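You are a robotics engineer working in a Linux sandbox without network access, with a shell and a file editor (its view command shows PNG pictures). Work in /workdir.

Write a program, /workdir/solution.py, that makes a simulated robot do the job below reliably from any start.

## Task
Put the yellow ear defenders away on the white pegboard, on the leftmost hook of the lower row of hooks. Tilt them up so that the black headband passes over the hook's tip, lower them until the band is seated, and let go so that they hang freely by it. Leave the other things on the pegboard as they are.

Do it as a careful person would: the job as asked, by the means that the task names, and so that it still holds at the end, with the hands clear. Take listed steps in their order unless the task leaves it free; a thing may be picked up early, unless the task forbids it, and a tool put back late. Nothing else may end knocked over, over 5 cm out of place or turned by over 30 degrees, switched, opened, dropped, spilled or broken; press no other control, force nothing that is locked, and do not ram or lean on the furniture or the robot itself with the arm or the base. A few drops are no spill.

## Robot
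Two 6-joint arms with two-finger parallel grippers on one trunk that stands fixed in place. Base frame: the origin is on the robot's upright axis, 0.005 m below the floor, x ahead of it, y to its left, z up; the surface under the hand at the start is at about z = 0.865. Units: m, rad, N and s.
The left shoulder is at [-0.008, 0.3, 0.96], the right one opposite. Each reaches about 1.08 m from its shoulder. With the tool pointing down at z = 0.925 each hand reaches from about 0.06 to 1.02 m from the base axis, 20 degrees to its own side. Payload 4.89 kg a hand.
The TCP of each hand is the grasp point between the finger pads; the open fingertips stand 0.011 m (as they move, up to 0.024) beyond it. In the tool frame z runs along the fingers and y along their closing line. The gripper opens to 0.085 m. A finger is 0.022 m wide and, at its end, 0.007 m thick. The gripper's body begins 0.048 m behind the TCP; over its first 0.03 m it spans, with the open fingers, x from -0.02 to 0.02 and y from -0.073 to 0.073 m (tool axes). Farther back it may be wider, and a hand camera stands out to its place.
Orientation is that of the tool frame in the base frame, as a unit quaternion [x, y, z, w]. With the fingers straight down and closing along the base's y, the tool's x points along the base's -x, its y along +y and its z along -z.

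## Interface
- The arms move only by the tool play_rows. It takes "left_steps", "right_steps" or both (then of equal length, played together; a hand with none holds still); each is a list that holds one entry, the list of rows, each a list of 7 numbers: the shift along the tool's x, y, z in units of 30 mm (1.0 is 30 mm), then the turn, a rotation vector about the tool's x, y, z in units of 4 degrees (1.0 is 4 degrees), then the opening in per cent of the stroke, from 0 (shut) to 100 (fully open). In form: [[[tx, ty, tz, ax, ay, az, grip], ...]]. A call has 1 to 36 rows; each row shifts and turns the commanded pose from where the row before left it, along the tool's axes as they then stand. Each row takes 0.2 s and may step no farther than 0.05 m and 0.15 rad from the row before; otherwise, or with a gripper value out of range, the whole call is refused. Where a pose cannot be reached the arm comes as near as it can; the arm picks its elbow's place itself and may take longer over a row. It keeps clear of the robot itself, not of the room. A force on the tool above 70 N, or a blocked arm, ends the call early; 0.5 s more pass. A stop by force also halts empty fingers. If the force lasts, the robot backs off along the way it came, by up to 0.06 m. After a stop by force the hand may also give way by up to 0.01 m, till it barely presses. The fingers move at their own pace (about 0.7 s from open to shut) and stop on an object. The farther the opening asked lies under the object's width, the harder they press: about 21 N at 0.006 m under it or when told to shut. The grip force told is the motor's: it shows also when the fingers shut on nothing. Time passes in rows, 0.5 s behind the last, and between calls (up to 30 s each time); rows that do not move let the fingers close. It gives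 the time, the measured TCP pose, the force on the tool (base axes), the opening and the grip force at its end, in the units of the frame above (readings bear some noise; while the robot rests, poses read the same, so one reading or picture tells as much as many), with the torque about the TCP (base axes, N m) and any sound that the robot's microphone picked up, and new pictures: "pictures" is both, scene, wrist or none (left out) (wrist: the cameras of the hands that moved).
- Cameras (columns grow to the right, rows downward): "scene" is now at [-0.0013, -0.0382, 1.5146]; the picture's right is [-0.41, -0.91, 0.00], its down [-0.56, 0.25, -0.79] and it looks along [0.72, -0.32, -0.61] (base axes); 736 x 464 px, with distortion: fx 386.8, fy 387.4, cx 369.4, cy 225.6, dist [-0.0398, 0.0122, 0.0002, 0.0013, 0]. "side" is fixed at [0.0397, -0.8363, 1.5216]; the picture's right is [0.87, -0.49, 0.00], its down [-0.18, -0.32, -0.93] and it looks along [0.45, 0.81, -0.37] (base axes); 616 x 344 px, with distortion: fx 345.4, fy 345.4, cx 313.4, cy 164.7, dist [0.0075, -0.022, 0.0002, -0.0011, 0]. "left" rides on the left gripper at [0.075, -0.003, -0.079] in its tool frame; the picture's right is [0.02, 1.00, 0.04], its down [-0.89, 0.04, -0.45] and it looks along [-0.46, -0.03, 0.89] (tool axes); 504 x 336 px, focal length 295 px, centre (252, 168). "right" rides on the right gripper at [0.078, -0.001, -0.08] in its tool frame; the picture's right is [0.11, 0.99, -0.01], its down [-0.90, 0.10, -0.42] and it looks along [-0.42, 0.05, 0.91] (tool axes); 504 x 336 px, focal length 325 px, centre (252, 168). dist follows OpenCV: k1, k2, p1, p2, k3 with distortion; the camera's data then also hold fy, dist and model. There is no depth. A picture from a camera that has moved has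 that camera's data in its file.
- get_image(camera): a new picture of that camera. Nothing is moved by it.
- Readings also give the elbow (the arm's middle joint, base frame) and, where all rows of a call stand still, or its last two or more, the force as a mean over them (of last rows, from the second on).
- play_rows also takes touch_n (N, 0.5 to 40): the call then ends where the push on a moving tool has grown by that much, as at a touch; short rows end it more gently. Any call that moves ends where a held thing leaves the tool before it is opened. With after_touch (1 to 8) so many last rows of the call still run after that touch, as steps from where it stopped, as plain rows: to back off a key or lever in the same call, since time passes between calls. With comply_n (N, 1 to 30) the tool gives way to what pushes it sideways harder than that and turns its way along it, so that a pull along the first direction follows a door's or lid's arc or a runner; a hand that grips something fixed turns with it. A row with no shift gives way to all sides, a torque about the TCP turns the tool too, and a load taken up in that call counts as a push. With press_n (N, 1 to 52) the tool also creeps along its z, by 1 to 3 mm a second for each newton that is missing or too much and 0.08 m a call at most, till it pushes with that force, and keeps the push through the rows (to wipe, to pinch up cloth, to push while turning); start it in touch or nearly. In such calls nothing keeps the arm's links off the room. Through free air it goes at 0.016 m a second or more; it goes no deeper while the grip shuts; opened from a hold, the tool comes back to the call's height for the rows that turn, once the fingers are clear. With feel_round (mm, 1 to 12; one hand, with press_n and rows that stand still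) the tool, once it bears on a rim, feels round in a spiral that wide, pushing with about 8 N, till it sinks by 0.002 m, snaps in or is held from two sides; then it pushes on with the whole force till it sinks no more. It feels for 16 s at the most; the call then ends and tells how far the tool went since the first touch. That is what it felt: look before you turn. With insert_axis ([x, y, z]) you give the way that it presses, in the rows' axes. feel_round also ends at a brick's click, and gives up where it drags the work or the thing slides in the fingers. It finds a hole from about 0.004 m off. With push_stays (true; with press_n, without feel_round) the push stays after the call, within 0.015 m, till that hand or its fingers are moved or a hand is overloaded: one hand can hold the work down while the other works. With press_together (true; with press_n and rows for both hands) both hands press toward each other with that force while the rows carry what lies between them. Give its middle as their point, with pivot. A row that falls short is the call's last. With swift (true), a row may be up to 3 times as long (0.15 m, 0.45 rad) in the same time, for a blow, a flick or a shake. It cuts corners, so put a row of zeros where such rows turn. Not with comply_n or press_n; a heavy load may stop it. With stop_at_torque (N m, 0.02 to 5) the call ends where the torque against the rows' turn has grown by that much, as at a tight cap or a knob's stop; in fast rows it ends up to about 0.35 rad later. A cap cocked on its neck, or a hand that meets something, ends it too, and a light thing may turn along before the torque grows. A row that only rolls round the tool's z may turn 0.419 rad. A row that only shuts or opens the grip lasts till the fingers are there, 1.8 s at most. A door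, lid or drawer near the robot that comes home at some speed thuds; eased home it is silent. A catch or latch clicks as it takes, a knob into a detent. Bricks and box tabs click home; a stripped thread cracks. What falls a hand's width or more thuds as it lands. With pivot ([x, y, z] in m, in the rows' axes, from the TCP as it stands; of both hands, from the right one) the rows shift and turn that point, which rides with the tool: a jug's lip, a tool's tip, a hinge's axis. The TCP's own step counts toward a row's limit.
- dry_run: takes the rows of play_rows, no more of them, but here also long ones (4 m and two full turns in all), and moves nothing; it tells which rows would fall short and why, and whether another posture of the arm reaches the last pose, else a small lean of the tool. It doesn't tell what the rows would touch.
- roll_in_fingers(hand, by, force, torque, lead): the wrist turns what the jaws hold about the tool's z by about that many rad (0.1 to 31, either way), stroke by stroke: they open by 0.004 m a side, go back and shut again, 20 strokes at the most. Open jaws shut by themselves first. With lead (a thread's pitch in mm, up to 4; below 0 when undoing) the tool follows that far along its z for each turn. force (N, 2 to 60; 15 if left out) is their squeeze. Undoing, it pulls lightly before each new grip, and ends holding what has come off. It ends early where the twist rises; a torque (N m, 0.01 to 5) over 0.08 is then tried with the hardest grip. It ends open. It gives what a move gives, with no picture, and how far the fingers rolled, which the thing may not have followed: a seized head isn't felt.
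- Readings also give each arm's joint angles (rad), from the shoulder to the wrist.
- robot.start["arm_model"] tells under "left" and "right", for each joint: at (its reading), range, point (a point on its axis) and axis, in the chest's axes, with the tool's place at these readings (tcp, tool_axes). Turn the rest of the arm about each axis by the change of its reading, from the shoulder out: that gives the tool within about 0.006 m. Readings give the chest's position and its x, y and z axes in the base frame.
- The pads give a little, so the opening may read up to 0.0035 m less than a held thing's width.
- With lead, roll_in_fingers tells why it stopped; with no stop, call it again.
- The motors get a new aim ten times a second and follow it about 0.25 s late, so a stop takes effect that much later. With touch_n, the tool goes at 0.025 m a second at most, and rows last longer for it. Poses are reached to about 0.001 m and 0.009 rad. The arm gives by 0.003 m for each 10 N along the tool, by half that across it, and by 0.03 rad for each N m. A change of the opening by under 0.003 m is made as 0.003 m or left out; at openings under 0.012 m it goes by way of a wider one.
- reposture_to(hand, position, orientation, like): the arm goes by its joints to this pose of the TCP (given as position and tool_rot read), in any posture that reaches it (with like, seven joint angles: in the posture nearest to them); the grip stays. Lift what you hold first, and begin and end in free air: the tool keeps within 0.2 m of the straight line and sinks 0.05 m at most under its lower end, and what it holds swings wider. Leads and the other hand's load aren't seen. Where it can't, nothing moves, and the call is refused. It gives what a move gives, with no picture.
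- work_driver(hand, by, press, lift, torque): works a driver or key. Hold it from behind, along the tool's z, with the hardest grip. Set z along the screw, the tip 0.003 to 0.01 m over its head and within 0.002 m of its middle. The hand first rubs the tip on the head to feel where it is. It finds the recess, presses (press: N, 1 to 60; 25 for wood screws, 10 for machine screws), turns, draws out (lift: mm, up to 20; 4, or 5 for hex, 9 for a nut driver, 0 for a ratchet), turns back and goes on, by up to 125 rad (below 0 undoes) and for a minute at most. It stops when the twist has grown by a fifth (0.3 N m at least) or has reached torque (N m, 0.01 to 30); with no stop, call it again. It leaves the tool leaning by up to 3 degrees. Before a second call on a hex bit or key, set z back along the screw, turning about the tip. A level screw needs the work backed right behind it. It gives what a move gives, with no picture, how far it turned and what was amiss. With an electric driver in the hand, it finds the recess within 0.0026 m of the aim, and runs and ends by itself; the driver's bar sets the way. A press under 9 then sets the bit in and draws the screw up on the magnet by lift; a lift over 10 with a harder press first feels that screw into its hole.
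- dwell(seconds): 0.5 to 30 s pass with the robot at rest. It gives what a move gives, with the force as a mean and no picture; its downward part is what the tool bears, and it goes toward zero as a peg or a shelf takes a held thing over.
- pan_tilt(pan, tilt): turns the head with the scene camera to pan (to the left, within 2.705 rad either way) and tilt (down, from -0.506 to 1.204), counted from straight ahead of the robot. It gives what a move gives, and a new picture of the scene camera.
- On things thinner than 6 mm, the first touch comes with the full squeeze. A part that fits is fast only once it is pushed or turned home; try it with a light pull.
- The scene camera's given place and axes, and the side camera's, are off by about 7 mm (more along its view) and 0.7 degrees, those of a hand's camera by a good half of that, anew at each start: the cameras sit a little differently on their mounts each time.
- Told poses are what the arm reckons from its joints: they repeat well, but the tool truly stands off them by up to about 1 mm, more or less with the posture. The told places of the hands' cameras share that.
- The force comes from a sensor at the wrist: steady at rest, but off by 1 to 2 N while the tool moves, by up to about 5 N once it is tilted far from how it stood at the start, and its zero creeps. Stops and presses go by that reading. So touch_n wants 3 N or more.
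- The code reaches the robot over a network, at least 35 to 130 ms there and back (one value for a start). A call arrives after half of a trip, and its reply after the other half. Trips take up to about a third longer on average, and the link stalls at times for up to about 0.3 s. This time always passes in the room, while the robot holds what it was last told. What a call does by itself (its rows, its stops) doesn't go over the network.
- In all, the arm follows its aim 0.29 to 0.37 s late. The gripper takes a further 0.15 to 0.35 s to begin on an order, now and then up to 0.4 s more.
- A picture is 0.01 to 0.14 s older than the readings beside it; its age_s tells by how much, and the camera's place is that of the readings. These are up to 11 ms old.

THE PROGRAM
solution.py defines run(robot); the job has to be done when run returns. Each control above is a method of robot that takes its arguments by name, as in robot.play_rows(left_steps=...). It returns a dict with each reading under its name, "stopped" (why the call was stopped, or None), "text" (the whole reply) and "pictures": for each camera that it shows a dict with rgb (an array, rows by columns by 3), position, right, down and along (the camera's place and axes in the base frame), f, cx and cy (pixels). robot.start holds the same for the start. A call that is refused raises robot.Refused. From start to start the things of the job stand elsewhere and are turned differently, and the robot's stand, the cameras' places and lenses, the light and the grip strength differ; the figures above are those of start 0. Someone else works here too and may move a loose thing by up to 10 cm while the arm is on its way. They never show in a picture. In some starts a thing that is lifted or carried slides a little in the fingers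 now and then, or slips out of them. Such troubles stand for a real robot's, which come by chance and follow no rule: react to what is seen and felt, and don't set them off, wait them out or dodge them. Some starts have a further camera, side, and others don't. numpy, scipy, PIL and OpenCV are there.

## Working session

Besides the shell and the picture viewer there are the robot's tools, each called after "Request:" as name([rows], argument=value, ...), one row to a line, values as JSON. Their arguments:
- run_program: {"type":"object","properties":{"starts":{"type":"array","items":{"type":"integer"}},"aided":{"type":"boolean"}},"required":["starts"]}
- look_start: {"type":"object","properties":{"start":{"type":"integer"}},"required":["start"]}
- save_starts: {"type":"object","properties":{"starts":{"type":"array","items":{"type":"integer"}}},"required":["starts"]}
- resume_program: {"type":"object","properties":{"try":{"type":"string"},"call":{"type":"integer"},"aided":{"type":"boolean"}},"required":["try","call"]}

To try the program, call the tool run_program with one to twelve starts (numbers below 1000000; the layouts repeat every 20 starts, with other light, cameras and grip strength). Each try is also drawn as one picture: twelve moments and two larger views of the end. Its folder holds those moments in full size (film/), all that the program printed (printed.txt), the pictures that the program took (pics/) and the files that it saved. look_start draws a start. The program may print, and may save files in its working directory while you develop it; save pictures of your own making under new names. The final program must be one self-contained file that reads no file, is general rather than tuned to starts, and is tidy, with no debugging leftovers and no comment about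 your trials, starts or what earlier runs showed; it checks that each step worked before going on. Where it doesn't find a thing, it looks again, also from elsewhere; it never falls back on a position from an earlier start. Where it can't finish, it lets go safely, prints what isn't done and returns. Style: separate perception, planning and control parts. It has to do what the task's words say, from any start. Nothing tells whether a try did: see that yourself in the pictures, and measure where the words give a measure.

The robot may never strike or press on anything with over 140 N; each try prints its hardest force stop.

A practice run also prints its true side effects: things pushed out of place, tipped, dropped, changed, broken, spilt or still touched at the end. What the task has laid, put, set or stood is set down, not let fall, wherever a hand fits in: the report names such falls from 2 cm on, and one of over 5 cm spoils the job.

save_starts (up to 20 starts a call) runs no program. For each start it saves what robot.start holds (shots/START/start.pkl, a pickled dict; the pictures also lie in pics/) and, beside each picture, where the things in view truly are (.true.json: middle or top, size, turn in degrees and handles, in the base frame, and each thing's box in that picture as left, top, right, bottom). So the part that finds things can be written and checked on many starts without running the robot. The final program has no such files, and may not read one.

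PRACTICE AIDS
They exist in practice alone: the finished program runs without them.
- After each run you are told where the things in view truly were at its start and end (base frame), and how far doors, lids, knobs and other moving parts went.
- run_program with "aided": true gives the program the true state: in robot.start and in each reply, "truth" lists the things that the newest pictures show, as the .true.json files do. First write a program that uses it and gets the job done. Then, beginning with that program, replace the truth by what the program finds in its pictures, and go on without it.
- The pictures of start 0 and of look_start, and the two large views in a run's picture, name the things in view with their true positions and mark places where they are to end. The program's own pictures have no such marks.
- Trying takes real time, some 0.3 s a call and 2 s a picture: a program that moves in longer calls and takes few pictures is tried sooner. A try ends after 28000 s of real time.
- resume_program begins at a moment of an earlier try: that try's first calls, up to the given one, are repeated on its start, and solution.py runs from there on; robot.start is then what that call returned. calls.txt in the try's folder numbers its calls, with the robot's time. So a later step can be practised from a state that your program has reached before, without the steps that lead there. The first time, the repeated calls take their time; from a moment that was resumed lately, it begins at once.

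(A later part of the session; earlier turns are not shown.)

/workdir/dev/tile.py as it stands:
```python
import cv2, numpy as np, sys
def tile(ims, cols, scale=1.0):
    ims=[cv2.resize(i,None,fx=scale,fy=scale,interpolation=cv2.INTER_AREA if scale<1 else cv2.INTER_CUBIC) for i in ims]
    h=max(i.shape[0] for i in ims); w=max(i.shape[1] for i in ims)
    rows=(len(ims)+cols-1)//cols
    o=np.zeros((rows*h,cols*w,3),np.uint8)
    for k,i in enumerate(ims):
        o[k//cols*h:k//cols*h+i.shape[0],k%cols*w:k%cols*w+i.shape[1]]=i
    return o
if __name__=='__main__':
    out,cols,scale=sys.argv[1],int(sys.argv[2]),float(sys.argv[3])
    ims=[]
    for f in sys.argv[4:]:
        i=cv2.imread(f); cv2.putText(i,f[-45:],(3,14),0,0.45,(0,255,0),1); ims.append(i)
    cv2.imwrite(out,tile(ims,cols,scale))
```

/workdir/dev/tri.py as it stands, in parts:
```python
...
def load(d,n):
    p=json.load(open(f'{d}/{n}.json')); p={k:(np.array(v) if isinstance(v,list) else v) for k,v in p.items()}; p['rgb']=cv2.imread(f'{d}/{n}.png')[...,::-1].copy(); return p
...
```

Request:
run_program(starts=[1,2,3,5,6,7], aided=true)

```text
start 1: the program ran to its end; ended at 81 s after 48 calls; force stops 0; side effects: none; picture: runs/005_start1/film.png
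truly, at the start (base frame, m): ear defenders middle [0.349, -0.094, 0.9], turned 153.0 degrees; bottom left pegboard hook top [0.998, -0.035, 1.32], turned -97.0 degrees
truly, at the end (base frame, m): ear defenders middle [0.986, -0.032, 1.237], turned -97.0 degrees; bottom left pegboard hook top [0.998, -0.035, 1.32], turned -97.0 degrees; top right small parts cabinet drawer middle [0.996, 0.26, 1.105], slid to 0.0 (shut 0.0, open 0.125); first aid cabinet door middle [0.958, 0.373, 1.428], turned to 0.0 degrees (shut 0.0, open 105.0); second right small parts cabinet drawer middle [0.996, 0.26, 1.032], slid to 0.0 (shut 0.0, open 0.125); top middle small parts cabinet drawer middle [1.011, 0.388, 1.105], slid to 0.0 (shut 0.0, open 0.125); safety goggles middle [0.978, -0.211, 1.447], turned 83.0 degrees; third right small parts cabinet drawer middle [0.996, 0.26, 0.959], slid to 0.0 (shut 0.0, open 0.125); second middle small parts cabinet drawer middle [1.011, 0.388, 1.032], slid to 0.0 (shut 0.0, open 0.125); ratchet middle [0.987, -0.289, 1.228], turned 173.0 degrees; copper pipe middle [0.734, 0.022, 0.869], turned 91.0 degrees; copper elbow middle [0.81, 0.177, 0.87], turned 107.0 degrees; wooden putty spatula middle [0.708, 0.077, 0.86], turned 83.0 degrees; spray bottle trigger middle [0.876, 0.545, 1.084], turned to -0.0 degrees (shut 0.0, open 20.0); flux brush middle [0.628, 0.084, 0.862], turned 87.0 degrees; third middle small parts cabinet drawer middle [1.011, 0.388, 0.959], slid to 0.0 (shut 0.0, open 0.125)
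truly, parts that move: parts scale tare button slides from 0 (shut) to 2 (open) mm: -0 at the start, -0 to -0 on the way, -0 at the end; top right small parts cabinet drawer slides from 0 (shut) to 125 (open) mm: 0 at the start, 0 to 0 on the way, 0 at the end; second right small parts cabinet drawer slides from 0 (shut) to 125 (open) mm: 0 at the start, 0 to 0 on the way, 0 at the end; first aid cabinet door turns from 0 (shut) to 105 (open) degrees: 0 at the start, 0 to 0 on the way, 0 at the end; top middle small parts cabinet drawer slides from 0 (shut) to 125 (open) mm: 0 at the start, 0 to 0 on the way, 0 at the end; third right small parts cabinet drawer slides from 0 (shut) to 125 (open) mm: 0 at the start, 0 to 0 on the way, 0 at the end; second middle small parts cabinet drawer slides from 0 (shut) to 125 (open) mm: 0 at the start, 0 to 0 on the way, 0 at the end; bottom right small parts cabinet drawer slides from 0 (shut) to 125 (open) mm: 0 at the start, 0 to 0 on the way, 0 at the end
plan right 1 85 0
at 48.0 in tool [39 57 -1] [-53  49   7] w 0.0355 0.1 0 [0.349, -0.094, 0.9]
jaws 0.0104 41.8 [0.0, 0.3, -0.3] [-0.03, 0.05, 0.0] None
shut 50.1 in tool [38 56 -1] [-53  48   7] w 0.0104 41.8 0 [0.348, -0.095, 0.9]
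lift 51.9 in tool [39 57 -1] [-54  48   7] w 0.0104 41.8 0 [0.349, -0.095, 1.02]
flat 56.9 in tool [38 56 -1] [-54  47   7] w 0.0104 41.9 10 [0.514, 0.024, 1.045]
up 60.7 in tool [38 56  0] [-54  47   8] w 0.0104 42.1 91 [0.684, 0.004, 1.218]
SHORT left 0.004309878424342115
front 68.1 in tool [38 56 -1] [-54  47   8] w 0.0104 41.9 92 [0.906, -0.023, 1.268]
in 71.9 in tool [38 56 -1] [-54  47   8] w 0.0104 42.2 92 [0.981, -0.033, 1.269]
down 74.9 in tool [38 56 -1] [-54  48   7] w 0.0104 41.7 92 [0.981, -0.033, 1.239]
jaws 0.0243 0.1 [0.3, 0.9, 1.2] [0.09, 0.14, -0.1] None
open 76.7 in tool [39 58  4] [-53  47   7] w 0.0243 0.1 95 [0.986, -0.032, 1.237]

start 2: the program ran to its end; ended at 55 s after 31 calls; force stops 0; side effects: none; picture: runs/005_start2/film.png
truly, at the start (base frame, m): ear defenders middle [0.347, 0.013, 0.911], turned 135.0 degrees; bottom left pegboard hook top [0.935, 0.036, 1.332], turned -88.0 degrees
truly, at the end (base frame, m): ear defenders middle [0.309, -0.057, 0.911], turned 160.0 degrees; bottom left pegboard hook top [0.935, 0.036, 1.332], turned -88.0 degrees; 13 mm spanner middle [0.531, -0.189, 0.873], turned 48.0 degrees; wooden putty spatula middle [0.597, 0.105, 0.871], turned 89.0 degrees; flux brush middle [0.561, 0.18, 0.873], turned 48.0 degrees; right bench drawer middle [0.39, 0.107, 0.739], slid to 0.0 (shut 0.0, open 0.36); copper pipe middle [0.668, 0.037, 0.88], turned 103.0 degrees; sanding block middle [0.502, -0.36, 0.885], turned 85.0 degrees; nut middle [0.762, -0.117, 0.878], turned 123.0 degrees; bolt middle [0.734, -0.191, 0.878], turned 72.0 degrees; sponge middle [0.49, 0.359, 0.886]; copper elbow middle [0.664, 0.278, 0.883], turned 109.0 degrees; middle bench drawer middle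 [0.407, -0.342, 0.739], slid to 0.0 (shut 0.0, open 0.36); washer middle [0.806, -0.031, 0.871], turned 101.0 degrees
truly, parts that move: parts scale tare button slides from 0 (shut) to 2 (open) mm: -0 at the start, -0 to -0 on the way, -0 at the end; top right small parts cabinet drawer slides from 0 (shut) to 125 (open) mm: 0 at the start, 0 to 0 on the way, 0 at the end; second right small parts cabinet drawer slides from 0 (shut) to 125 (open) mm: 0 at the start, 0 to 0 on the way, 0 at the end; first aid cabinet door turns from 0 (shut) to 105 (open) degrees: 0 at the start, 0 to 0 on the way, 0 at the end; top middle small parts cabinet drawer slides from 0 (shut) to 125 (open) mm: 0 at the start, 0 to 0 on the way, 0 at the end; third right small parts cabinet drawer slides from 0 (shut) to 125 (open) mm: 0 at the start, 0 to 0 on the way, 0 at the end; second middle small parts cabinet drawer slides from 0 (shut) to 125 (open) mm: 0 at the start, 0 to 0 on the way, 0 at the end; bottom right small parts cabinet drawer slides from 0 (shut) to 125 (open) mm: 0 at the start, 0 to 0 on the way, 0 at the end
plan left -1 85 0
at 46.6 in tool [ 39 -56  -1] [-53 -49   7] w 0.036 0.2 0 [0.347, 0.013, 0.911]
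jaws 0.0106 38.2 [0.9, 0.2, 0.1] [-0.02, 0.04, -0.06] None
shut 48.6 in tool [ 38 -56  -1] [-54 -47   7] w 0.0106 38.2 0 [0.347, 0.012, 0.911]
lift 50.3 in tool [ 35 -57  27] [-50 -44 -11] w 0.0112 37.6 29 [0.346, 0.015, 1.002]
52.3 ['stopped in row 7 (left hand): the held thing left the tool; the commanded pose is now the measured one']
STOP stopped in row 7 (left hand): the held thing left the tool; the commanded pose is now the measured one
dropped 52.3 in tool [-67 -79 109] [-157  -92  122] w 0.0 29.5 0 [0.309, -0.057, 0.911]
{'name': 'ear defenders', 'centre': [0.309, -0.057, 0.911], 'size': [0.126, 0.191, 0.082], 'yaw': 160.0, 'tilt': 0, 'foot_top_z': [0.87, 0.952], 'handles': [[0.278, -0.141, 0.887]]}

start 3: the program ran to its end; ended at 74 s after 48 calls; force stops 0; side effects: none; picture: runs/005_start3/film.png
truly, at the start (base frame, m): ear defenders middle [0.374, 0.004, 0.906], turned -145.0 degrees; bottom left pegboard hook top [0.937, 0.083, 1.327], turned -86.0 degrees
truly, at the end (base frame, m): ear defenders middle [0.925, 0.083, 1.244], turned -86.0 degrees; bottom left pegboard hook top [0.937, 0.083, 1.327], turned -86.0 degrees; ratchet middle [0.974, -0.169, 1.235], turned -176.0 degrees; safety goggles middle [0.95, -0.094, 1.454], turned 94.0 degrees; top right small parts cabinet drawer middle [0.88, 0.372, 1.112], slid to 0.0 (shut 0.0, open 0.125); copper pipe middle [0.654, 0.054, 0.876], turned 104.0 degrees; wooden putty spatula middle [0.601, 0.175, 0.867], turned 102.0 degrees; bolt middle [0.776, -0.093, 0.874], turned 99.0 degrees; parts scale tare button middle [0.773, 0.093, 0.884], slid to -0.0 (shut 0.0, open 0.002); flux brush middle [0.561, 0.201, 0.869], turned 106.0 degrees; nut middle [0.768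, -0.027, 0.869], turned 69.0 degrees; second right small parts cabinet drawer middle [0.88, 0.372, 1.039], slid to 0.0 (shut 0.0, open 0.125); washer middle [0.736, -0.004, 0.867], turned -82.0 degrees; steel parts dish middle [0.908, -0.059, 0.888], turned 63.0 degrees; battery pack middle [0.942, -0.477, 1.479], turned -86.0 degrees; copper elbow middle [0.69, 0.309, 0.877], turned 149.0 degrees
truly, parts that move: parts scale tare button slides from 0 (shut) to 2 (open) mm: -0 at the start, -0 to -0 on the way, -0 at the end; top right small parts cabinet drawer slides from 0 (shut) to 125 (open) mm: 0 at the start, 0 to 0 on the way, 0 at the end; second right small parts cabinet drawer slides from 0 (shut) to 125 (open) mm: 0 at the start, 0 to 0 on the way, 0 at the end; first aid cabinet door turns from 0 (shut) to 105 (open) degrees: 0 at the start, 0 to 0 on the way, 0 at the end; top middle small parts cabinet drawer slides from 0 (shut) to 125 (open) mm: 0 at the start, 0 to 0 on the way, 0 at the end; third right small parts cabinet drawer slides from 0 (shut) to 125 (open) mm: 0 at the start, 0 to 0 on the way, 0 at the end; second middle small parts cabinet drawer slides from 0 (shut) to 125 (open) mm: 0 at the start, 0 to 0 on the way, 0 at the end; bottom right small parts cabinet drawer slides from 0 (shut) to 125 (open) mm: 0 at the start, 0 to 0 on the way, 0 at the end
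plan left -1 85 0
at 44.4 in tool [ 40 -57   0] [-52 -49   8] w 0.0351 0.0 0 [0.374, 0.004, 0.906]
jaws 0.0105 37.1 [0.3, 0.3, 0.5] [0.01, -0.01, 0.0] None
shut 46.2 in tool [ 39 -57  -1] [-53 -47   8] w 0.0105 37.1 0 [0.375, 0.003, 0.906]
lift 47.7 in tool [ 39 -57  -1] [-53 -47   7] w 0.0105 37.0 0 [0.374, 0.003, 1.026]
flat 50.6 in tool [ 39 -56  -1] [-53 -47   7] w 0.0105 36.8 9 [0.449, 0.049, 1.049]
up 54.3 in tool [ 39 -57  -1] [-54 -47   8] w 0.0105 36.6 91 [0.62, 0.062, 1.225]
front 61.6 in tool [ 39 -57  -2] [-54 -48   7] w 0.0105 36.7 91 [0.845, 0.076, 1.274]
in 65.3 in tool [ 38 -57  -1] [-53 -47   7] w 0.0105 37.2 91 [0.919, 0.081, 1.276]
down 68.2 in tool [ 38 -57  -2] [-54 -48   7] w 0.0105 36.9 92 [0.919, 0.081, 1.246]
jaws 0.0235 0.0 [1.5, -0.5, 0.1] [0.04, 0.03, 0.03] None
open 70.0 in tool [ 39 -56   4] [-53 -49   7] w 0.0235 0.0 96 [0.925, 0.083, 1.244]

start 5: the program ran to its end; ended at 81 s after 48 calls; force stops 0; side effects: none; picture: runs/005_start5/film.png
truly, at the start (base frame, m): ear defenders middle [0.349, -0.167, 0.904], turned -77.0 degrees; bottom left pegboard hook top [0.963, 0.223, 1.325], turned -86.0 degrees
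truly, at the end (base frame, m): ear defenders middle [0.951, 0.223, 1.241], turned -86.0 degrees; bottom left pegboard hook top [0.963, 0.223, 1.325], turned -86.0 degrees; safety goggles middle [0.975, 0.046, 1.451], turned 94.0 degrees; ratchet middle [0.997, -0.03, 1.233], turned -176.0 degrees; top right small parts cabinet drawer middle [0.909, 0.512, 1.11], slid to 0.0 (shut 0.0, open 0.125); copper pipe middle [0.703, 0.198, 0.874], turned 88.0 degrees; wooden putty spatula middle [0.629, 0.267, 0.865], turned 61.0 degrees; parts scale tare button middle [0.793, 0.209, 0.882], slid to -0.0 (shut 0.0, open 0.002); flux brush middle [0.566, 0.32, 0.867], turned 99.0 degrees; bolt middle [0.755, 0.015, 0.872], turned 78.0 degrees; battery pack middle [0.963, -0.337, 1.477], turned -86.0 degrees; second right small parts cabinet drawer middle [0.909, 0.512, 1.037], slid to 0.0 (shut 0.0, open 0.125); steel parts dish middle [0.908, 0.081, 0.884], turned 94.0 degrees; nut middle [0.795, 0.109, 0.867], turned 81.0 degrees; washer middle [0.779, 0.133, 0.864], turned 94.0 degrees; first aid cabinet door middle [0.851, 0.618, 1.433], turned to 0.0 degrees (shut 0.0, open 105.0)
truly, parts that move: parts scale tare button slides from 0 (shut) to 2 (open) mm: -0 at the start, -0 to -0 on the way, -0 at the end; top right small parts cabinet drawer slides from 0 (shut) to 125 (open) mm: 0 at the start, 0 to 0 on the way, 0 at the end; second right small parts cabinet drawer slides from 0 (shut) to 125 (open) mm: 0 at the start, 0 to 0 on the way, 0 at the end; first aid cabinet door turns from 0 (shut) to 105 (open) degrees: 0 at the start, 0 to 0 on the way, 0 at the end; top middle small parts cabinet drawer slides from 0 (shut) to 125 (open) mm: 0 at the start, 0 to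 0 on the way, 0 at the end; third right small parts cabinet drawer slides from 0 (shut) to 125 (open) mm: 0 at the start, 0 to 0 on the way, 0 at the end; second middle small parts cabinet drawer slides from 0 (shut) to 125 (open) mm: 0 at the start, 0 to 0 on the way, 0 at the end; bottom right small parts cabinet drawer slides from 0 (shut) to 125 (open) mm: 0 at the start, 0 to 0 on the way, 0 at the end
plan left -1 85 0
at 47.5 in tool [ 38 -57  -2] [-54 -48   6] w 0.0356 0.1 0 [0.349, -0.167, 0.904]
jaws 0.0104 28.8 [0.4, -0.5, 1.4] [0.08, -0.02, 0.01] None
shut 49.6 in tool [ 38 -56  -1] [-54 -47   6] w 0.0104 28.8 0 [0.349, -0.166, 0.904]
lift 51.4 in tool [ 38 -57  -2] [-54 -47   6] w 0.0104 28.8 1 [0.349, -0.166, 1.024]
flat 54.9 in tool [ 39 -56  -2] [-53 -47   6] w 0.0104 29.0 10 [0.477, 0.188, 1.047]
up 58.7 in tool [ 40 -57   1] [-53 -48   2] w 0.0104 29.1 96 [0.647, 0.2, 1.222]
front 66.9 in tool [ 40 -56   1] [-53 -47   2] w 0.0104 28.7 96 [0.872, 0.217, 1.271]
in 70.8 in tool [ 40 -56   2] [-53 -47   3] w 0.0104 29.1 96 [0.948, 0.222, 1.272]
74.3 ["stopped in row 11 (left hand): the force on the tool changed by as much as was asked; the commanded pose now lies on the row's line, as far along as the tool got"]
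STOP stopped in row 11 (left hand): the force on the tool changed by as much as was asked; the commanded pose now lies on the row's line, as far along as t
down 74.3 in tool [ 39 -56   1] [-53 -47   3] w 0.0104 29.1 95 [0.949, 0.222, 1.243]
jaws 0.0237 0.2 [-2.0, 1.6, -1.9] [-0.04, -0.39, -0.36] None
open 76.3 in tool [ 41 -56   5] [-51 -51   5] w 0.0237 0.2 96 [0.951, 0.223, 1.241]

start 6: the program ran to its end; ended at 78 s after 48 calls; force stops 0; side effects: none; picture: runs/005_start6/film.png
truly, at the start (base frame, m): ear defenders middle [0.286, 0.148, 0.896], turned 169.0 degrees; bottom left pegboard hook top [0.919, 0.075, 1.317], turned -89.0 degrees
truly, at the end (base frame, m): ear defenders middle [0.906, 0.076, 1.233], turned -89.0 degrees; bottom left pegboard hook top [0.919, 0.075, 1.317], turned -89.0 degrees; safety goggles middle [0.92, -0.102, 1.443], turned 90.0 degrees; ratchet middle [0.939, -0.178, 1.225], turned -179.0 degrees; copper pipe middle [0.639, 0.101, 0.866], turned 65.0 degrees; top right small parts cabinet drawer middle [0.88, 0.368, 1.102], slid to 0.0 (shut 0.0, open 0.125); wooden putty spatula middle [0.596, 0.118, 0.857], turned 77.0 degrees; parts scale tare button middle [0.748, 0.071, 0.874], slid to -0.0 (shut 0.0, open 0.002); bolt middle [0.705, -0.113, 0.864], turned 78.0 degrees; nut middle [0.741, -0.046, 0.859], turned 91.0 degrees; copper elbow middle [0.597, 0.279, 0.867], turned 55.0 degrees; steel parts dish middle [0.843, -0.111, 0.876], turned 56.0 degrees; flux brush middle [0.484, 0.197, 0.859], turned 66.0 degrees; second right small parts cabinet drawer middle [0.88, 0.368, 1.029], slid to 0.0 (shut 0.0, open 0.125); washer middle [0.739, 0.004, 0.856], turned -68.0 degrees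; first aid cabinet door middle [0.828, 0.476, 1.425], turned to 0.0 degrees (shut 0.0, open 105.0)
truly, parts that move: parts scale tare button slides from 0 (shut) to 2 (open) mm: -0 at the start, -0 to -0 on the way, -0 at the end; top right small parts cabinet drawer slides from 0 (shut) to 125 (open) mm: 0 at the start, 0 to 0 on the way, 0 at the end; second right small parts cabinet drawer slides from 0 (shut) to 125 (open) mm: 0 at the start, 0 to 0 on the way, 0 at the end; first aid cabinet door turns from 0 (shut) to 105 (open) degrees: 0 at the start, 0 to 0 on the way, 0 at the end; top middle small parts cabinet drawer slides from 0 (shut) to 125 (open) mm: 0 at the start, 0 to 0 on the way, 0 at the end; third right small parts cabinet drawer slides from 0 (shut) to 125 (open) mm: 0 at the start, 0 to 0 on the way, 0 at the end; second middle small parts cabinet drawer slides from 0 (shut) to 125 (open) mm: 0 at the start, 0 to 0 on the way, 0 at the end; bottom right small parts cabinet drawer slides from 0 (shut) to 125 (open) mm: 0 at the start, 0 to 0 on the way, 0 at the end
plan left -1 85 0
at 45.9 in tool [ 39 -56  -2] [-53 -48   7] w 0.0363 0.1 0 [0.286, 0.148, 0.896]
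jaws 0.0104 32.1 [-0.5, 1.2, 1.5] [-0.18, -0.16, -0.06] None
shut 48.0 in tool [ 39 -56  -1] [-53 -47   8] w 0.0104 32.1 0 [0.286, 0.148, 0.896]
lift 49.6 in tool [ 39 -57   2] [-53 -47   5] w 0.0104 31.4 3 [0.285, 0.148, 1.013]
flat 54.1 in tool [ 39 -56   2] [-53 -47   4] w 0.0104 31.9 13 [0.43, 0.067, 1.036]
up 57.9 in tool [ 39 -57   2] [-53 -47   5] w 0.0104 32.3 95 [0.603, 0.07, 1.216]
front 64.6 in tool [ 39 -56   2] [-53 -47   4] w 0.0104 31.9 95 [0.829, 0.073, 1.265]
in 68.6 in tool [ 39 -56   1] [-53 -47   5] w 0.0104 31.7 95 [0.904, 0.075, 1.265]
down 71.7 in tool [ 39 -56   2] [-53 -47   4] w 0.0104 31.8 95 [0.903, 0.076, 1.236]
jaws 0.0237 0.0 [-3.3, 3.1, 3.6] [-0.05, 0.37, -0.4] None
open 73.7 in tool [ 41 -56   5] [-52 -50   6] w 0.0237 0.0 96 [0.906, 0.076, 1.233]

start 7: the program ran to its end; ended at 79 s after 48 calls; force stops 0; side effects: none; picture: runs/005_start7/film.png
truly, at the start (base frame, m): ear defenders middle [0.366, -0.168, 0.9], turned 30.0 degrees; bottom left pegboard hook top [0.971, 0.103, 1.321], turned -95.0 degrees
truly, at the end (base frame, m): ear defenders middle [0.959, 0.106, 1.237], turned -94.0 degrees; bottom left pegboard hook top [0.971, 0.103, 1.321], turned -95.0 degrees; ratchet middle [0.967, -0.151, 1.228], turned 175.0 degrees; safety goggles middle [0.956, -0.073, 1.447], turned 85.0 degrees; top right small parts cabinet drawer middle [0.961, 0.398, 1.105], slid to 0.0 (shut 0.0, open 0.125); copper pipe middle [0.701, 0.121, 0.869], turned 99.0 degrees; bolt middle [0.771, -0.077, 0.867], turned 78.0 degrees; wooden putty spatula middle [0.617, 0.235, 0.86], turned 48.0 degrees; parts scale tare button middle [0.801, 0.115, 0.878], slid to -0.0 (shut 0.0, open 0.002); nut middle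 [0.783, 0.016, 0.862], turned 86.0 degrees; steel parts dish middle [0.895, -0.029, 0.881], turned 85.0 degrees; washer middle [0.776, 0.042, 0.86], turned 85.0 degrees; copper elbow middle [0.736, 0.336, 0.872], turned 105.0 degrees; flux brush middle [0.555, 0.29, 0.863], turned 34.0 degrees; second right small parts cabinet drawer middle [0.961, 0.398, 1.032], slid to 0.0 (shut 0.0, open 0.125); battery pack middle [0.887, -0.45, 1.473], turned -95.0 degrees
truly, parts that move: parts scale tare button slides from 0 (shut) to 2 (open) mm: -0 at the start, -0 to -0 on the way, -0 at the end; top right small parts cabinet drawer slides from 0 (shut) to 125 (open) mm: 0 at the start, 0 to 0 on the way, 0 at the end; second right small parts cabinet drawer slides from 0 (shut) to 125 (open) mm: 0 at the start, 0 to 0 on the way, 0 at the end; third right small parts cabinet drawer slides from 0 (shut) to 125 (open) mm: 0 at the start, 0 to 0 on the way, 0 at the end; first aid cabinet door turns from 0 (shut) to 105 (open) degrees: 0 at the start, 0 to 0 on the way, 0 at the end; top middle small parts cabinet drawer slides from 0 (shut) to 125 (open) mm: 0 at the start, 0 to 0 on the way, 0 at the end; second middle small parts cabinet drawer slides from 0 (shut) to 125 (open) mm: 0 at the start, 0 to 0 on the way, 0 at the end; bottom right small parts cabinet drawer slides from 0 (shut) to 125 (open) mm: 0 at the start, 0 to 0 on the way, 0 at the end
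plan left -1 85 0
at 47.5 in tool [ 38 -58  -1] [-53 -49   7] w 0.0359 0.1 0 [0.366, -0.168, 0.9]
jaws 0.0105 22.2 [0.2, 1.6, 0.6] [-0.11, 0.06, 0.07] None
shut 49.4 in tool [ 39 -56  -1] [-53 -46   7] w 0.0105 22.2 0 [0.364, -0.169, 0.9]
lift 51.1 in tool [ 38 -56   0] [-54 -47   8] w 0.0105 21.8 1 [0.365, -0.169, 1.018]
flat 56.2 in tool [ 38 -57   3] [-54 -47   4] w 0.0105 22.5 15 [0.483, 0.146, 1.039]
up 59.9 in tool [ 39 -57   3] [-54 -48   4] w 0.0105 21.5 96 [0.66, 0.13, 1.218]
front 66.5 in tool [ 39 -57   3] [-54 -48   5] w 0.0105 22.0 96 [0.882, 0.109, 1.269]
in 70.3 in tool [ 39 -57   3] [-53 -48   4] w 0.0105 22.1 96 [0.958, 0.105, 1.267]
down 73.0 in tool [ 39 -56   2] [-54 -48   4] w 0.0105 21.5 96 [0.957, 0.104, 1.239]
jaws 0.0238 0.0 [2.6, 4.0, 0.5] [-0.09, 0.18, -0.59] None
open 74.8 in tool [ 41 -54   4] [-51 -50   6] w 0.0238 0.0 96 [0.959, 0.106, 1.237]
```

```bash
cd /workdir/dev; cat > v1.py <<'E'
import pickle,cv2,numpy as np
from tile import tile
ims=[]
for s in (1,2,5,6):
    L=pickle.load(open(f'../runs/005_start{s}/log.pkl','rb'))
    ims.append(cv2.resize(L['board']['pictures']['scene']['rgb'],(504,318),interpolation=cv2.INTER_AREA)[...,::-1])
    for h,i in (('left',0),('left',1),('right',1),('right',2)): ims.append(L[f'survey_{h}{i}']['pictures'][h]['rgb'][...,::-1])
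cv2.imwrite('a.png',tile(ims,5,0.78))
E
python3 v1.py; python3 -c "
import pickle
for s in range(20):
    d=pickle.load(open(f'/workdir/shots/{s}/start.pkl','rb'))
    print(s,[(c,round(p['f']),p['rgb'].shape[:2],p.get('model')) for c,p in d['pictures'].items() if c!='side'],d['pictures']['scene']['position'],d['left_position'],d['right_position'])
"
```

```text
0 [('scene', 387, (464, 736), 'radial'), ('right', 325, (336, 504), None), ('left', 295, (336, 504), None)] [-1.3000e-03 -3.8200e-02  1.5146e+00] [0.3781, 0.0882, 1.3962] [0.3201, -0.2197, 1.3974]
1 [('scene', 316, (464, 736), 'radial'), ('right', 305, (336, 504), None), ('left', 293, (336, 504), None)] [0.0028 0.0145 1.5086] [0.3623, 0.139, 1.4105] [0.3556, -0.1541, 1.3902]
2 [('scene', 282, (464, 736), 'radial'), ('right', 330, (336, 504), None), ('left', 301, (336, 504), None)] [0.0063 0.0084 1.5141] [0.3454, 0.1769, 1.4017] [0.3665, -0.1255, 1.4011]
3 [('scene', 314, (464, 736), 'radial'), ('right', 309, (336, 504), None), ('left', 274, (336, 504), None)] [0.0066 0.0016 1.5139] [0.3268, 0.2105, 1.3971] [0.3655, -0.1298, 1.4193]
4 [('scene', 345, (464, 736), 'radial'), ('right', 267, (336, 504), None), ('left', 328, (336, 504), None)] [ 0.0024 -0.0083  1.5061] [0.3467, 0.1743, 1.4195] [0.3764, -0.0942, 1.3966]
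5 [('scene', 383, (464, 736), 'radial'), ('right', 299, (336, 504), None), ('left', 281, (336, 504), None)] [0.0029 0.0044 1.5068] [0.3259, 0.211, 1.3953] [0.382, -0.0687, 1.4276]
6 [('scene', 297, (464, 736), 'radial'), ('right', 269, (336, 504), None), ('left', 279, (336, 504), None)] [-0.0067  0.0375  1.5044] [0.346, 0.1761, 1.387] [0.3798, -0.0798, 1.3867]
7 [('scene', 374, (464, 736), 'radial'), ('right', 291, (336, 504), None), ('left', 278, (336, 504), None)] [ 0.0028 -0.021   1.511 ] [0.344, 0.1798, 1.4312] [0.3625, -0.1375, 1.4122]
8 [('scene', 358, (464, 736), 'radial'), ('right', 307, (336, 504), None), ('left', 288, (336, 504), None)] [0.0033 0.0085 1.508 ] [0.3437, 0.1805, 1.437] [0.368, -0.1231, 1.3988]
9 [('scene', 340, (464, 736), 'radial'), ('right', 322, (336, 504), None), ('left', 300, (336, 504), None)] [ 0.0039 -0.0106  1.5095] [0.3482, 0.1712, 1.3835] [0.3714, -0.1125, 1.4121]
10 [('scene', 383, (464, 736), 'radial'), ('right', 322, (336, 504), None), ('left', 286, (336, 504), None)] [0.0017 0.0192 1.508 ] [0.363, 0.1363, 1.3827] [0.3516, -0.1633, 1.3827]
11 [('scene', 379, (464, 736), 'radial'), ('right', 291, (336, 504), None), ('left', 288, (336, 504), None)] [0.0024 0.0129 1.5073] [0.3092, 0.2349, 1.4148] [0.3857, -0.0437, 1.3835]
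12 [('scene', 384, (464, 736), 'radial'), ('right', 310, (336, 504), None), ('left', 314, (336, 504), None)] [5.0000e-03 1.5000e-03 1.5105e+00] [0.3682, 0.1222, 1.384] [0.3624, -0.139, 1.3841]
13 [('scene', 410, (464, 736), 'radial'), ('right', 319, (336, 504), None), ('left', 309, (336, 504), None)] [ 0.0045 -0.018   1.5131] [0.3801, 0.0766, 1.3891] [0.3263, -0.2105, 1.4094]
14 [('scene', 349, (464, 736), 'radial'), ('right', 272, (336, 504), None), ('left', 322, (336, 504), None)] [ 0.0052 -0.0144  1.5134] [0.3724, 0.1093, 1.3859] [0.3695, -0.2976, 1.386]
15 [('scene', 382, (464, 736), 'radial'), ('right', 327, (336, 504), None), ('left', 279, (336, 504), None)] [ 0.0054 -0.0121  1.5131] [0.3734, 0.105, 1.3917] [0.3174, -0.2233, 1.4274]
16 [('scene', 388, (464, 736), 'radial'), ('right', 315, (336, 504), None), ('left', 262, (336, 504), None)] [0.0037 0.0121 1.5093] [0.3301, 0.203, 1.3829] [0.3772, -0.0906, 1.3824]
17 [('scene', 351, (464, 736), 'radial'), ('right', 324, (336, 504), None), ('left', 286, (336, 504), None)] [ 0.0037 -0.0178  1.5113] [0.3527, 0.162, 1.4356] [0.3542, -0.1566, 1.3957]
18 [('scene', 326, (464, 736), 'radial'), ('right', 320, (336, 504), None), ('left', 318, (336, 504), None)] [ 0.0029 -0.0099  1.5074] [0.3616, 0.1403, 1.3825] [0.3473, -0.1731, 1.4277]
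19 [('scene', 309, (464, 736), 'radial'), ('right', 276, (336, 504), None), ('left', 306, (336, 504), None)] [-0.0031  0.0443  1.5172] [0.3347, 0.1966, 1.3901] [0.3631, -0.1358, 1.3897]
```

View /workdir/dev/a.png

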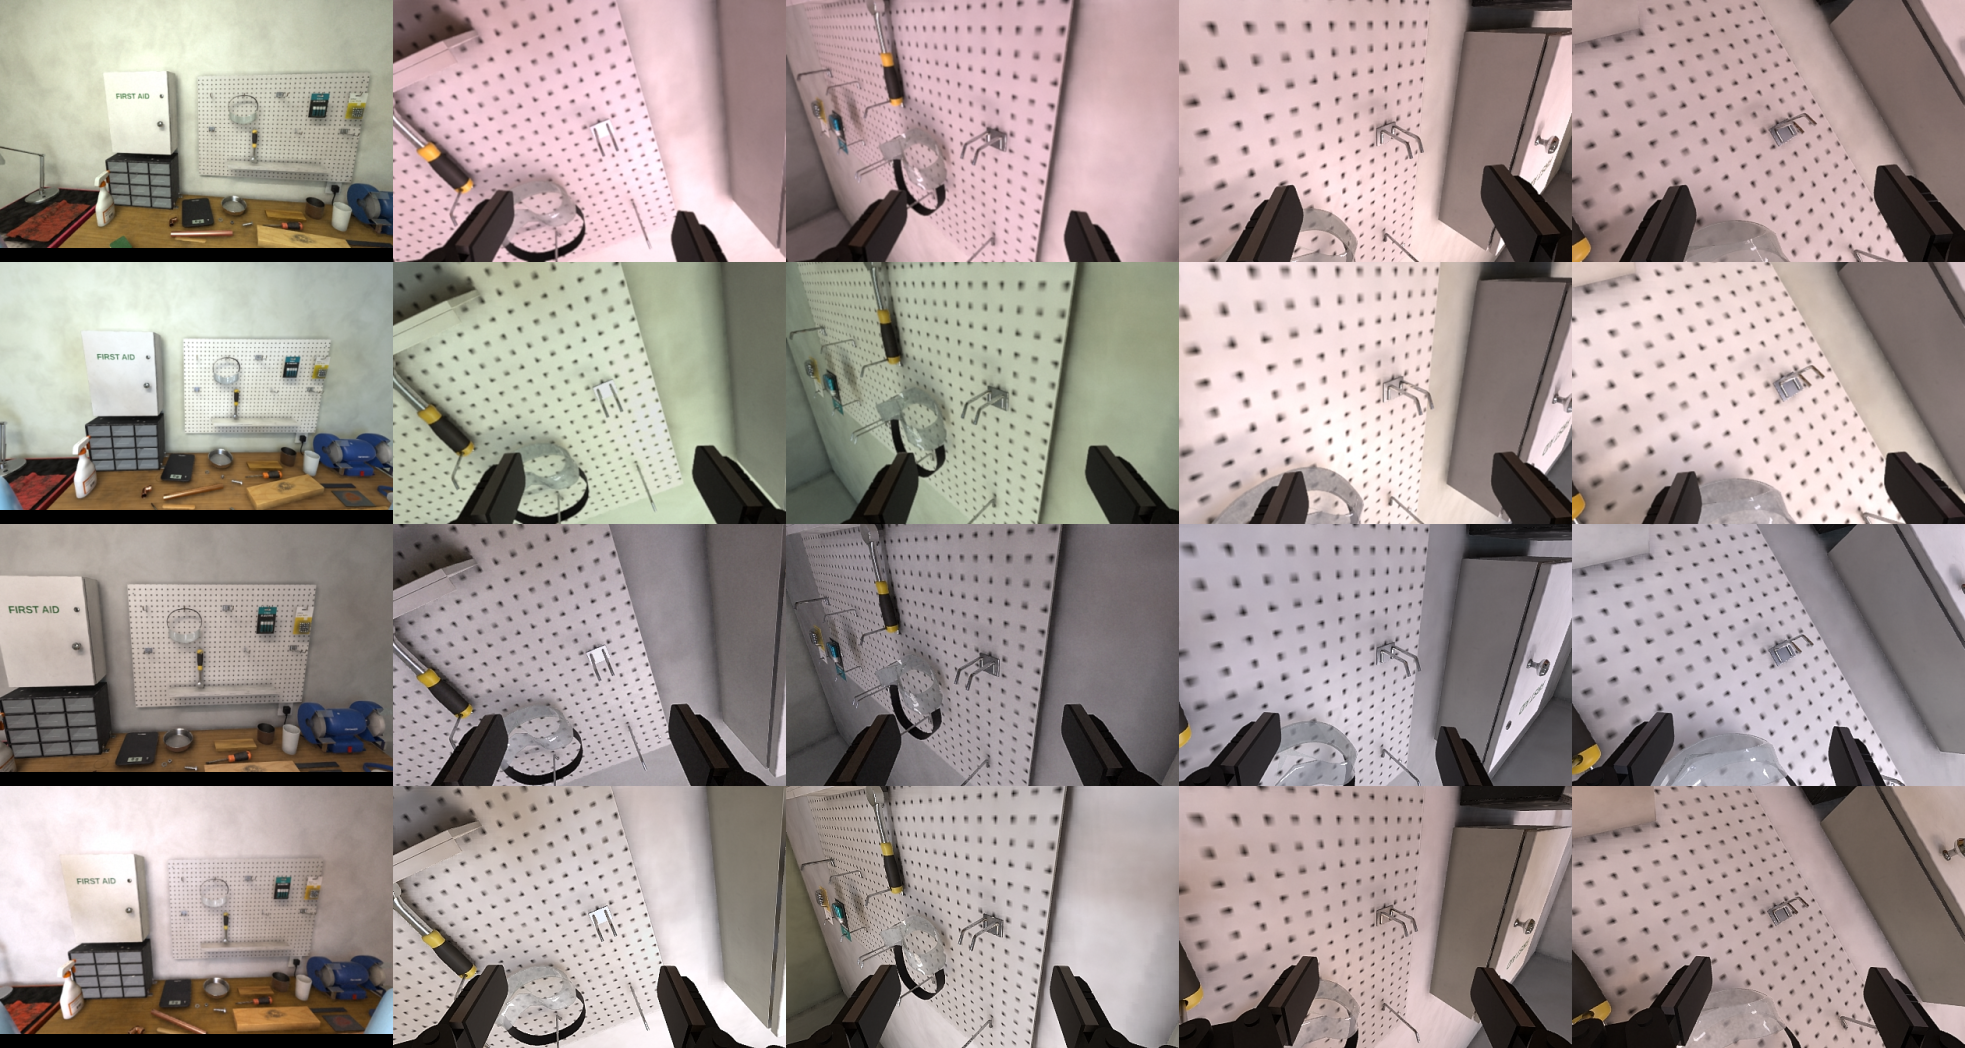

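```bash
mkdir -p /workdir/src; cd /workdir/src; cat > 00_head.py <<'E'
"""Hang the ear defenders by their band on the pegboard's lower left hook.

The pegboard and the hanging defenders share one convention of axes: x to the
right, y up, z out of the board. Poses are 4x4 matrices; units are m and rad.
"""
from dataclasses import dataclass

import cv2
import numpy as np
from scipy import ndimage
from scipy.optimize import least_squares
from scipy.sparse import coo_matrix, csgraph
from scipy.spatial import cKDTree
from scipy.spatial.transform import Rotation

X, Y, Z = np.eye(3)
DEG = np.pi / 180
OUTWARD = {"left": 1, "right": -1}
OTHER = {"left": "right", "right": "left"}


class Setback(Exception):
    """A step did not work out."""


# --------------------------------------------------------------------------
# Geometry
# --------------------------------------------------------------------------

def unit(vector):
    return np.asarray(vector, float) / max(np.linalg.norm(vector), 1e-12)


def turn(vector):
    return cv2.Rodrigues(np.asarray(vector, float))[0]


def turn_of(matrix):
    return Rotation.from_matrix(matrix).as_rotvec()


def pose(rotation, position=(0, 0, 0)):
    result = np.eye(4)
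    result[:3, :3], result[:3, 3] = rotation, position
    return result


def pose_from_axes(axes, position):
    return pose(turn(turn_of(np.column_stack(axes))), position)


def inverse(frame):
    return pose(frame[:3, :3].T, -frame[:3, 3] @ frame[:3, :3])


def place(frame, points):
    return np.asarray(points, float) @ frame[:3, :3].T + frame[:3, 3]


def shifted(frame, offset):
    return pose(frame[:3, :3], frame[:3, 3] + offset)


def nudged(frame, change):
    """The frame after a shift and a turn (six numbers) in its own axes."""
    return frame @ pose(turn(change[3:6]), change[:3])


def separation(a, b):
    """Distance and angle between two poses."""
    step = inverse(a) @ b
    return np.linalg.norm(step[:3, 3]), np.linalg.norm(turn_of(step[:3, :3]))


def upright(yaw):
    """Axes of a wall that faces the robot when yaw is zero."""
    return turn(Z * yaw) @ np.column_stack([-Y, Z, -X])


E
cat > 10_view.py <<'E'
# --------------------------------------------------------------------------
# Perception: pictures
# --------------------------------------------------------------------------

class View:
    """An undistorted picture with its pinhole camera."""

    def __init__(self, camera, picture, mount_error=np.zeros(6)):
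        self.camera = camera
        self.f = picture["f"]
        self.centre = np.array([picture["cx"], picture["cy"]], float)
        self.rgb = np.asarray(picture["rgb"], np.float32)
        if np.any(picture.get("dist", 0)):
            ideal = np.array([[self.f, 0, picture["cx"]], [0, self.f, picture["cy"]], Z])
            lens = ideal.copy()
            lens[1, 1] = picture.get("fy", self.f)
            self.rgb = cv2.undistort(self.rgb, lens, np.array(picture["dist"], float), None, ideal)
        axes = picture["right"], picture["down"], picture["along"]
        self.pose = nudged(pose_from_axes(axes, picture["position"]), mount_error)
        self.size = np.array(self.rgb.shape[1::-1])
        self.shade = np.log(self.rgb.mean(axis=2) + 10)
        red, green, blue = cv2.split(cv2.GaussianBlur(self.rgb, (0, 0), 0.7))
        self.darkness = -np.sqrt(red + green + 5) / 2
        self.yellowness = (red + green - 2 * blue) / np.sqrt(red + green + 20) / 3
        self.hidden = np.zeros(self.rgb.shape[:2], np.uint8)

    @property
    def eye(self):
        return self.pose[:3, 3]

    def project(self, points):
        local = (points - self.eye) @ self.pose[:3, :3]
        return local[..., :2] / np.maximum(local[..., 2:], 0.005) * self.f + self.centre

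    def rays(self, pixels):
        flat = (np.atleast_2d(pixels) - self.centre) / self.f
        return np.column_stack([flat, np.ones(len(flat))]) @ self.pose[:3, :3].T

    def onto(self, plane, pixels):
        """Where the pixels' rays meet the frame's xy plane, in that frame."""
        eye, rays = place(inverse(plane), self.eye), self.rays(pixels) @ plane[:3, :3]
        return eye[:2] - rays[:, :2] * eye[2] / np.minimum(rays[:, 2:], -1e-3)

    def shows(self, pixels, margin=0):
        return ((pixels >= margin) & (pixels <= self.size - 1 - margin)).all(axis=-1)


def sample(image, pixels):
    return cv2.remap(image, pixels.astype(np.float32), None, cv2.INTER_LINEAR,
                     borderMode=cv2.BORDER_REPLICATE)


def blur(image, sigma):
    return cv2.GaussianBlur(image, (0, 0), sigma)


def peaks(image, spacing, floor):
    """Columns and rows of the local maxima over the floor, strongest first."""
    rows, columns = np.nonzero((image == ndimage.maximum_filter(image, spacing)) & (image > floor))
    return np.column_stack([columns, rows])[np.argsort(-image[rows, columns])]


def fill_hull(image, pixels, value):
    """Paints the convex hull of the pixels and returns its corners' indices."""
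    hull = cv2.convexHull(pixels.astype(np.float32), returnPoints=False).ravel()
    cv2.fillConvexPoly(image, np.round(pixels[hull] * 16).astype(np.int32), value, shift=4)
    return hull


E
cat > 20_board.py <<'E'
# --------------------------------------------------------------------------
# Perception: the pegboard and its hooks
# --------------------------------------------------------------------------

STANDARD_PITCH = 0.0254


@dataclass
class Board:
    pose: np.ndarray  # at the lower left hole
    size: np.ndarray  # from there to the upper right hole


@dataclass
class Hook:
    pose: np.ndarray  # on the board, between the prongs and level with them
    length: float     # from the board to the bend
    rise: float       # of the tip over the bend


def dark_spots(shade, sigma):
    """Sub-pixel centres of small round dark spots."""
    response = blur(shade, 2 * sigma) - blur(shade, sigma)
    spots = peaks(response, 2 * round(1.5 * sigma) + 1, 0.015)
    dy, dx = np.gradient(response)
    (dxy, dxx), dyy = np.gradient(dx), np.gradient(dy, axis=0)
    dx, dy, dxx, dxy, dyy = (d[spots[:, 1], spots[:, 0]] for d in (dx, dy, dxx, dxy, dyy))
    determinant = dxx * dyy - dxy ** 2
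    is_round = determinant > 0.17 * (dxx + dyy) ** 2
    step = np.column_stack([dxy * dy - dyy * dx, dxy * dx - dxx * dy])
    return spots[is_round] + step[is_round] / determinant[is_round, None]


def largest_grid(points, pitch):
    """Indices, and columns and rows, of the points in the largest square grid."""
    pairs = cKDTree(points).query_pairs(1.2 * pitch, output_type="ndarray")
    steps = np.sort(abs(points[pairs[:, 0]] - points[pairs[:, 1]]), axis=1) / pitch
    pairs = pairs[np.linalg.norm(steps - [0, 1], axis=1) < 0.16]
    if not len(pairs):
        return np.zeros(0, int), np.zeros((0, 2))
    graph = coo_matrix((np.ones(len(pairs)), pairs.T), (len(points),) * 2).tocsr()
    groups = csgraph.connected_components(graph, directed=False)[1]
    seed = np.argmax(groups == np.bincount(groups).argmax())
    order, parent = csgraph.breadth_first_order(graph, seed, directed=False)
    cells = np.zeros_like(points)
    for i in order[1:]:
        cells[i] = cells[parent[i]] + np.round((points[i] - points[parent[i]]) / pitch)
    return order, cells[order]


def find_board(view):
    """The upright plane on which the picture's spots form a grid, or None."""
    spots = dark_spots(view.shade, 1.0)
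    if len(spots) < 100:
        return None
    neighbours = cKDTree(spots).query(spots, 5)[1][:, 1:]

    def wall(yaw, distance):
        return pose(upright(yaw), view.eye - distance * upright(yaw)[:, 2])

    def evenness(yaw):
        points = view.onto(wall(yaw, 1.0), spots)
        gaps = np.linalg.norm(points[neighbours] - points[:, None], axis=2) + 1e-9
        counts, edges = np.histogram(np.log(STANDARD_PITCH / gaps), 400, (-0.6, 0.6))
        counts = ndimage.gaussian_filter1d(counts.astype(float), 10)
        return counts.max(), yaw, np.exp(edges[counts.argmax():][:2].mean())

    plane = wall(*max(evenness(yaw) for yaw in np.arange(-30, 30, 0.5) * DEG)[1:])
    points = view.onto(plane, spots)
    members, cells = largest_grid(points, STANDARD_PITCH)
    if len(members) < 100:
        return None
    in_full_line = ((cells[:, None] == cells).sum(axis=1) >= 5).all(axis=1)
    holes = points[members][in_full_line]
    return Board(plane @ pose(np.eye(3), [*holes.min(axis=0), 0]), np.ptp(holes, axis=0))


def board_grid(low, high, step):
    """Points that cover a rectangle of the board's plane, as an image."""
    x, y = np.meshgrid(*(np.arange(a, b, step) for a, b in zip(low, high)))
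    return np.dstack([x, y, np.zeros_like(x)])


def find_holes(view, board):
    """Pixels, and columns and rows, of the holes in a hand camera's picture."""
    step, rim = 0.0015, 0.05
    points = place(board.pose, board_grid([-rim, -rim], board.size + rim, step))
    spots = dark_spots(sample(view.shade, view.project(points)), 2.2) * step - rim
    points = place(board.pose, np.column_stack([spots, np.zeros(len(spots))]))
    pixels = view.project(points)
    clear = view.shows(pixels, 6) & (np.linalg.norm(points - view.eye, axis=1) < 0.6)
    members, cells = largest_grid(spots[clear], STANDARD_PITCH)
    return pixels[clear][members], cells


def calibrate(views, board):
    """Fits the board's plane and the hand cameras' mount errors to the hole grid.

    Each picture numbers the holes from a corner of its own. Pair by pair these
    corners are tied a whole number of holes apart, the surest pair first.
    The views are left with their corrected poses.
    """
    told = [view.pose for view in views]
    holes = {i: find_holes(view, board) for i, view in enumerate(views)}
    holes = {i: found for i, found in holes.items() if len(found[0]) >= 40}
    by_hand = [[i for i in holes if views[i].camera == hand] for hand in OUTWARD]
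    if min(map(len, by_hand)) < 2:
        raise Setback("the hand cameras do not show the pegboard's holes")

    def unpack(x):
        errors = dict(zip(OUTWARD, x[3:15].reshape(2, 6)))
        for view, frame in zip(views, told):
            view.pose = nudged(frame, errors[view.camera])
        plane = nudged(board.pose, [0, 0, x[0], 0, x[1], 0])
        return plane, STANDARD_PITCH + x[2], errors, x[15:].reshape(-1, 2)

    def residuals(x):
        plane, pitch, _, corners = unpack(x)
        misses = np.concatenate([views[i].onto(plane, pixels) - corners[i] - pitch * cells
                                 for i, (pixels, cells) in holes.items()]).ravel() / 0.0015
        slack = [(corners[a] - corners[b] - pitch * count) / 1e-5 for a, b, count in ties]
        return np.concatenate([np.arcsinh(misses), x[:15] / spread, *slack])

    spread = np.array([0.05, 0.1, 0.001] + 2 * ([0.004] * 3 + [0.007] * 3))
    ties = []
    x = np.zeros(15 + 2 * len(views))
    for i, (pixels, cells) in holes.items():
        corner = views[i].onto(board.pose, pixels) - STANDARD_PITCH * cells
        x[15 + 2 * i:17 + 2 * i] = np.median(corner, axis=0)
    links = [pair for group in by_hand for pair in zip(group, group[1:])]
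    for a, b in links + [(by_hand[0][0], by_hand[1][0])]:
        x = least_squares(residuals, x, x_scale="jac", max_nfev=15).x
        _, pitch, _, corners = unpack(x)
        ties.append((a, b, np.round((corners[a] - corners[b]) / pitch)))
    fit = least_squares(residuals, x, x_scale="jac", max_nfev=30)
    plane, pitch, errors, _ = unpack(fit.x)
    trace("calibrate", np.median(abs(fit.fun)), pitch * 1000, fit.x[:15] / spread)  # DEV
    if np.median(abs(fit.fun)) > 0.6 or abs(fit.x[:15] / spread).max() > 4.5:
        raise Setback("the pictures of the pegboard do not agree")
    return Board(plane, board.size), errors


E
cd ../dev; cat > load.py <<'E'
import glob,pickle,numpy as np,json,time,sys
np.set_printoptions(suppress=True,precision=2,linewidth=200)
QUIET=[False]
def trace(*a):
    if not QUIET[0]: print('   ',*[np.round(x,3) if isinstance(x,(float,np.floating)) else x for x in a])
for _f in sorted(glob.glob('/workdir/src/[0-9]*.py')): exec(compile(open(_f).read(),_f,'exec'))
from tile import tile
def thing(r,n): return ([t for t in r['truth'] if n in t['name']] or [None])[0]
E
cat > t2.py <<'E'
from load import *
ims=[]
for s in (1,2,3,5,6,7):
    L=pickle.load(open(f'../runs/005_start{s}/log.pkl','rb')); H=thing(L['start'],'hook')
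    t=time.time(); b=find_board(View('scene',L['board']['pictures']['scene']))
    yaw=lambda b:np.degrees(np.arctan2(-b.pose[1,2],-b.pose[0,2]))-H['yaw']-90
    print(s,place(inverse(b.pose),H['top'])*1000,b.size*1000,round(yaw(b),2))
    views=[View(h,L[f'survey_{h}{i}']['pictures'][h]) for h in OUTWARD for i in range(3)]
    print('   ',[len(find_holes(v,b)[0]) for v in views])
    b,e=calibrate(views,b); print('   ',place(inverse(b.pose),H['top'])*1000,round(yaw(b),2),time.time()-t)
    c=place(inverse(b.pose),H['top'])[:2]
    for v in views: ims.append(sample(v.rgb,v.project(place(b.pose,board_grid(c-0.08,c+0.08,0.0007))))[::-1,:,::-1].astype(np.uint8))
cv2.imwrite('a.png',tile(ims,6))
E
python3 t2.py
```

```text
1 [ 61.77 292.69  24.66] [896.19 617.54] 0.0
    [278, 244, 279, 259, 153, 155]
    calibrate 0.463 23.918 [ 0.41  0.09 -1.48 -2.86  3.03 -2.75  0.17 -0.68 -0.35  0.54  2.01 -0.64  0.17  1.97  1.86]
    [ 61.73 292.69   4.85] 0.5 1.1272509098052979
2 [ 72.32 297.86  25.59] [893.14 590.6 ] -0.5
    [281, 267, 293, 240, 159, 147]
    calibrate 0.446 24.117 [ 0.47  0.1  -1.28 -3.17  3.39 -4.59  0.41 -0.82  0.01  0.71  2.98 -2.49 -0.63  0.16  1.15]Traceback (most recent call last):
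  File "/workdir/dev/t2.py", line 10, in <module>
    b,e=calibrate(views,b); print('   ',place(inverse(b.pose),H['top'])*1000,round(yaw(b),2),time.time()-t)
        ~~~~~~~~~^^^^^^^^^
  File "/workdir/src/20_board.py", line 139, in calibrate
    raise Setback("the pictures of the pegboard do not agree")
load.Setback: the pictures of the pegboard do not agree
```

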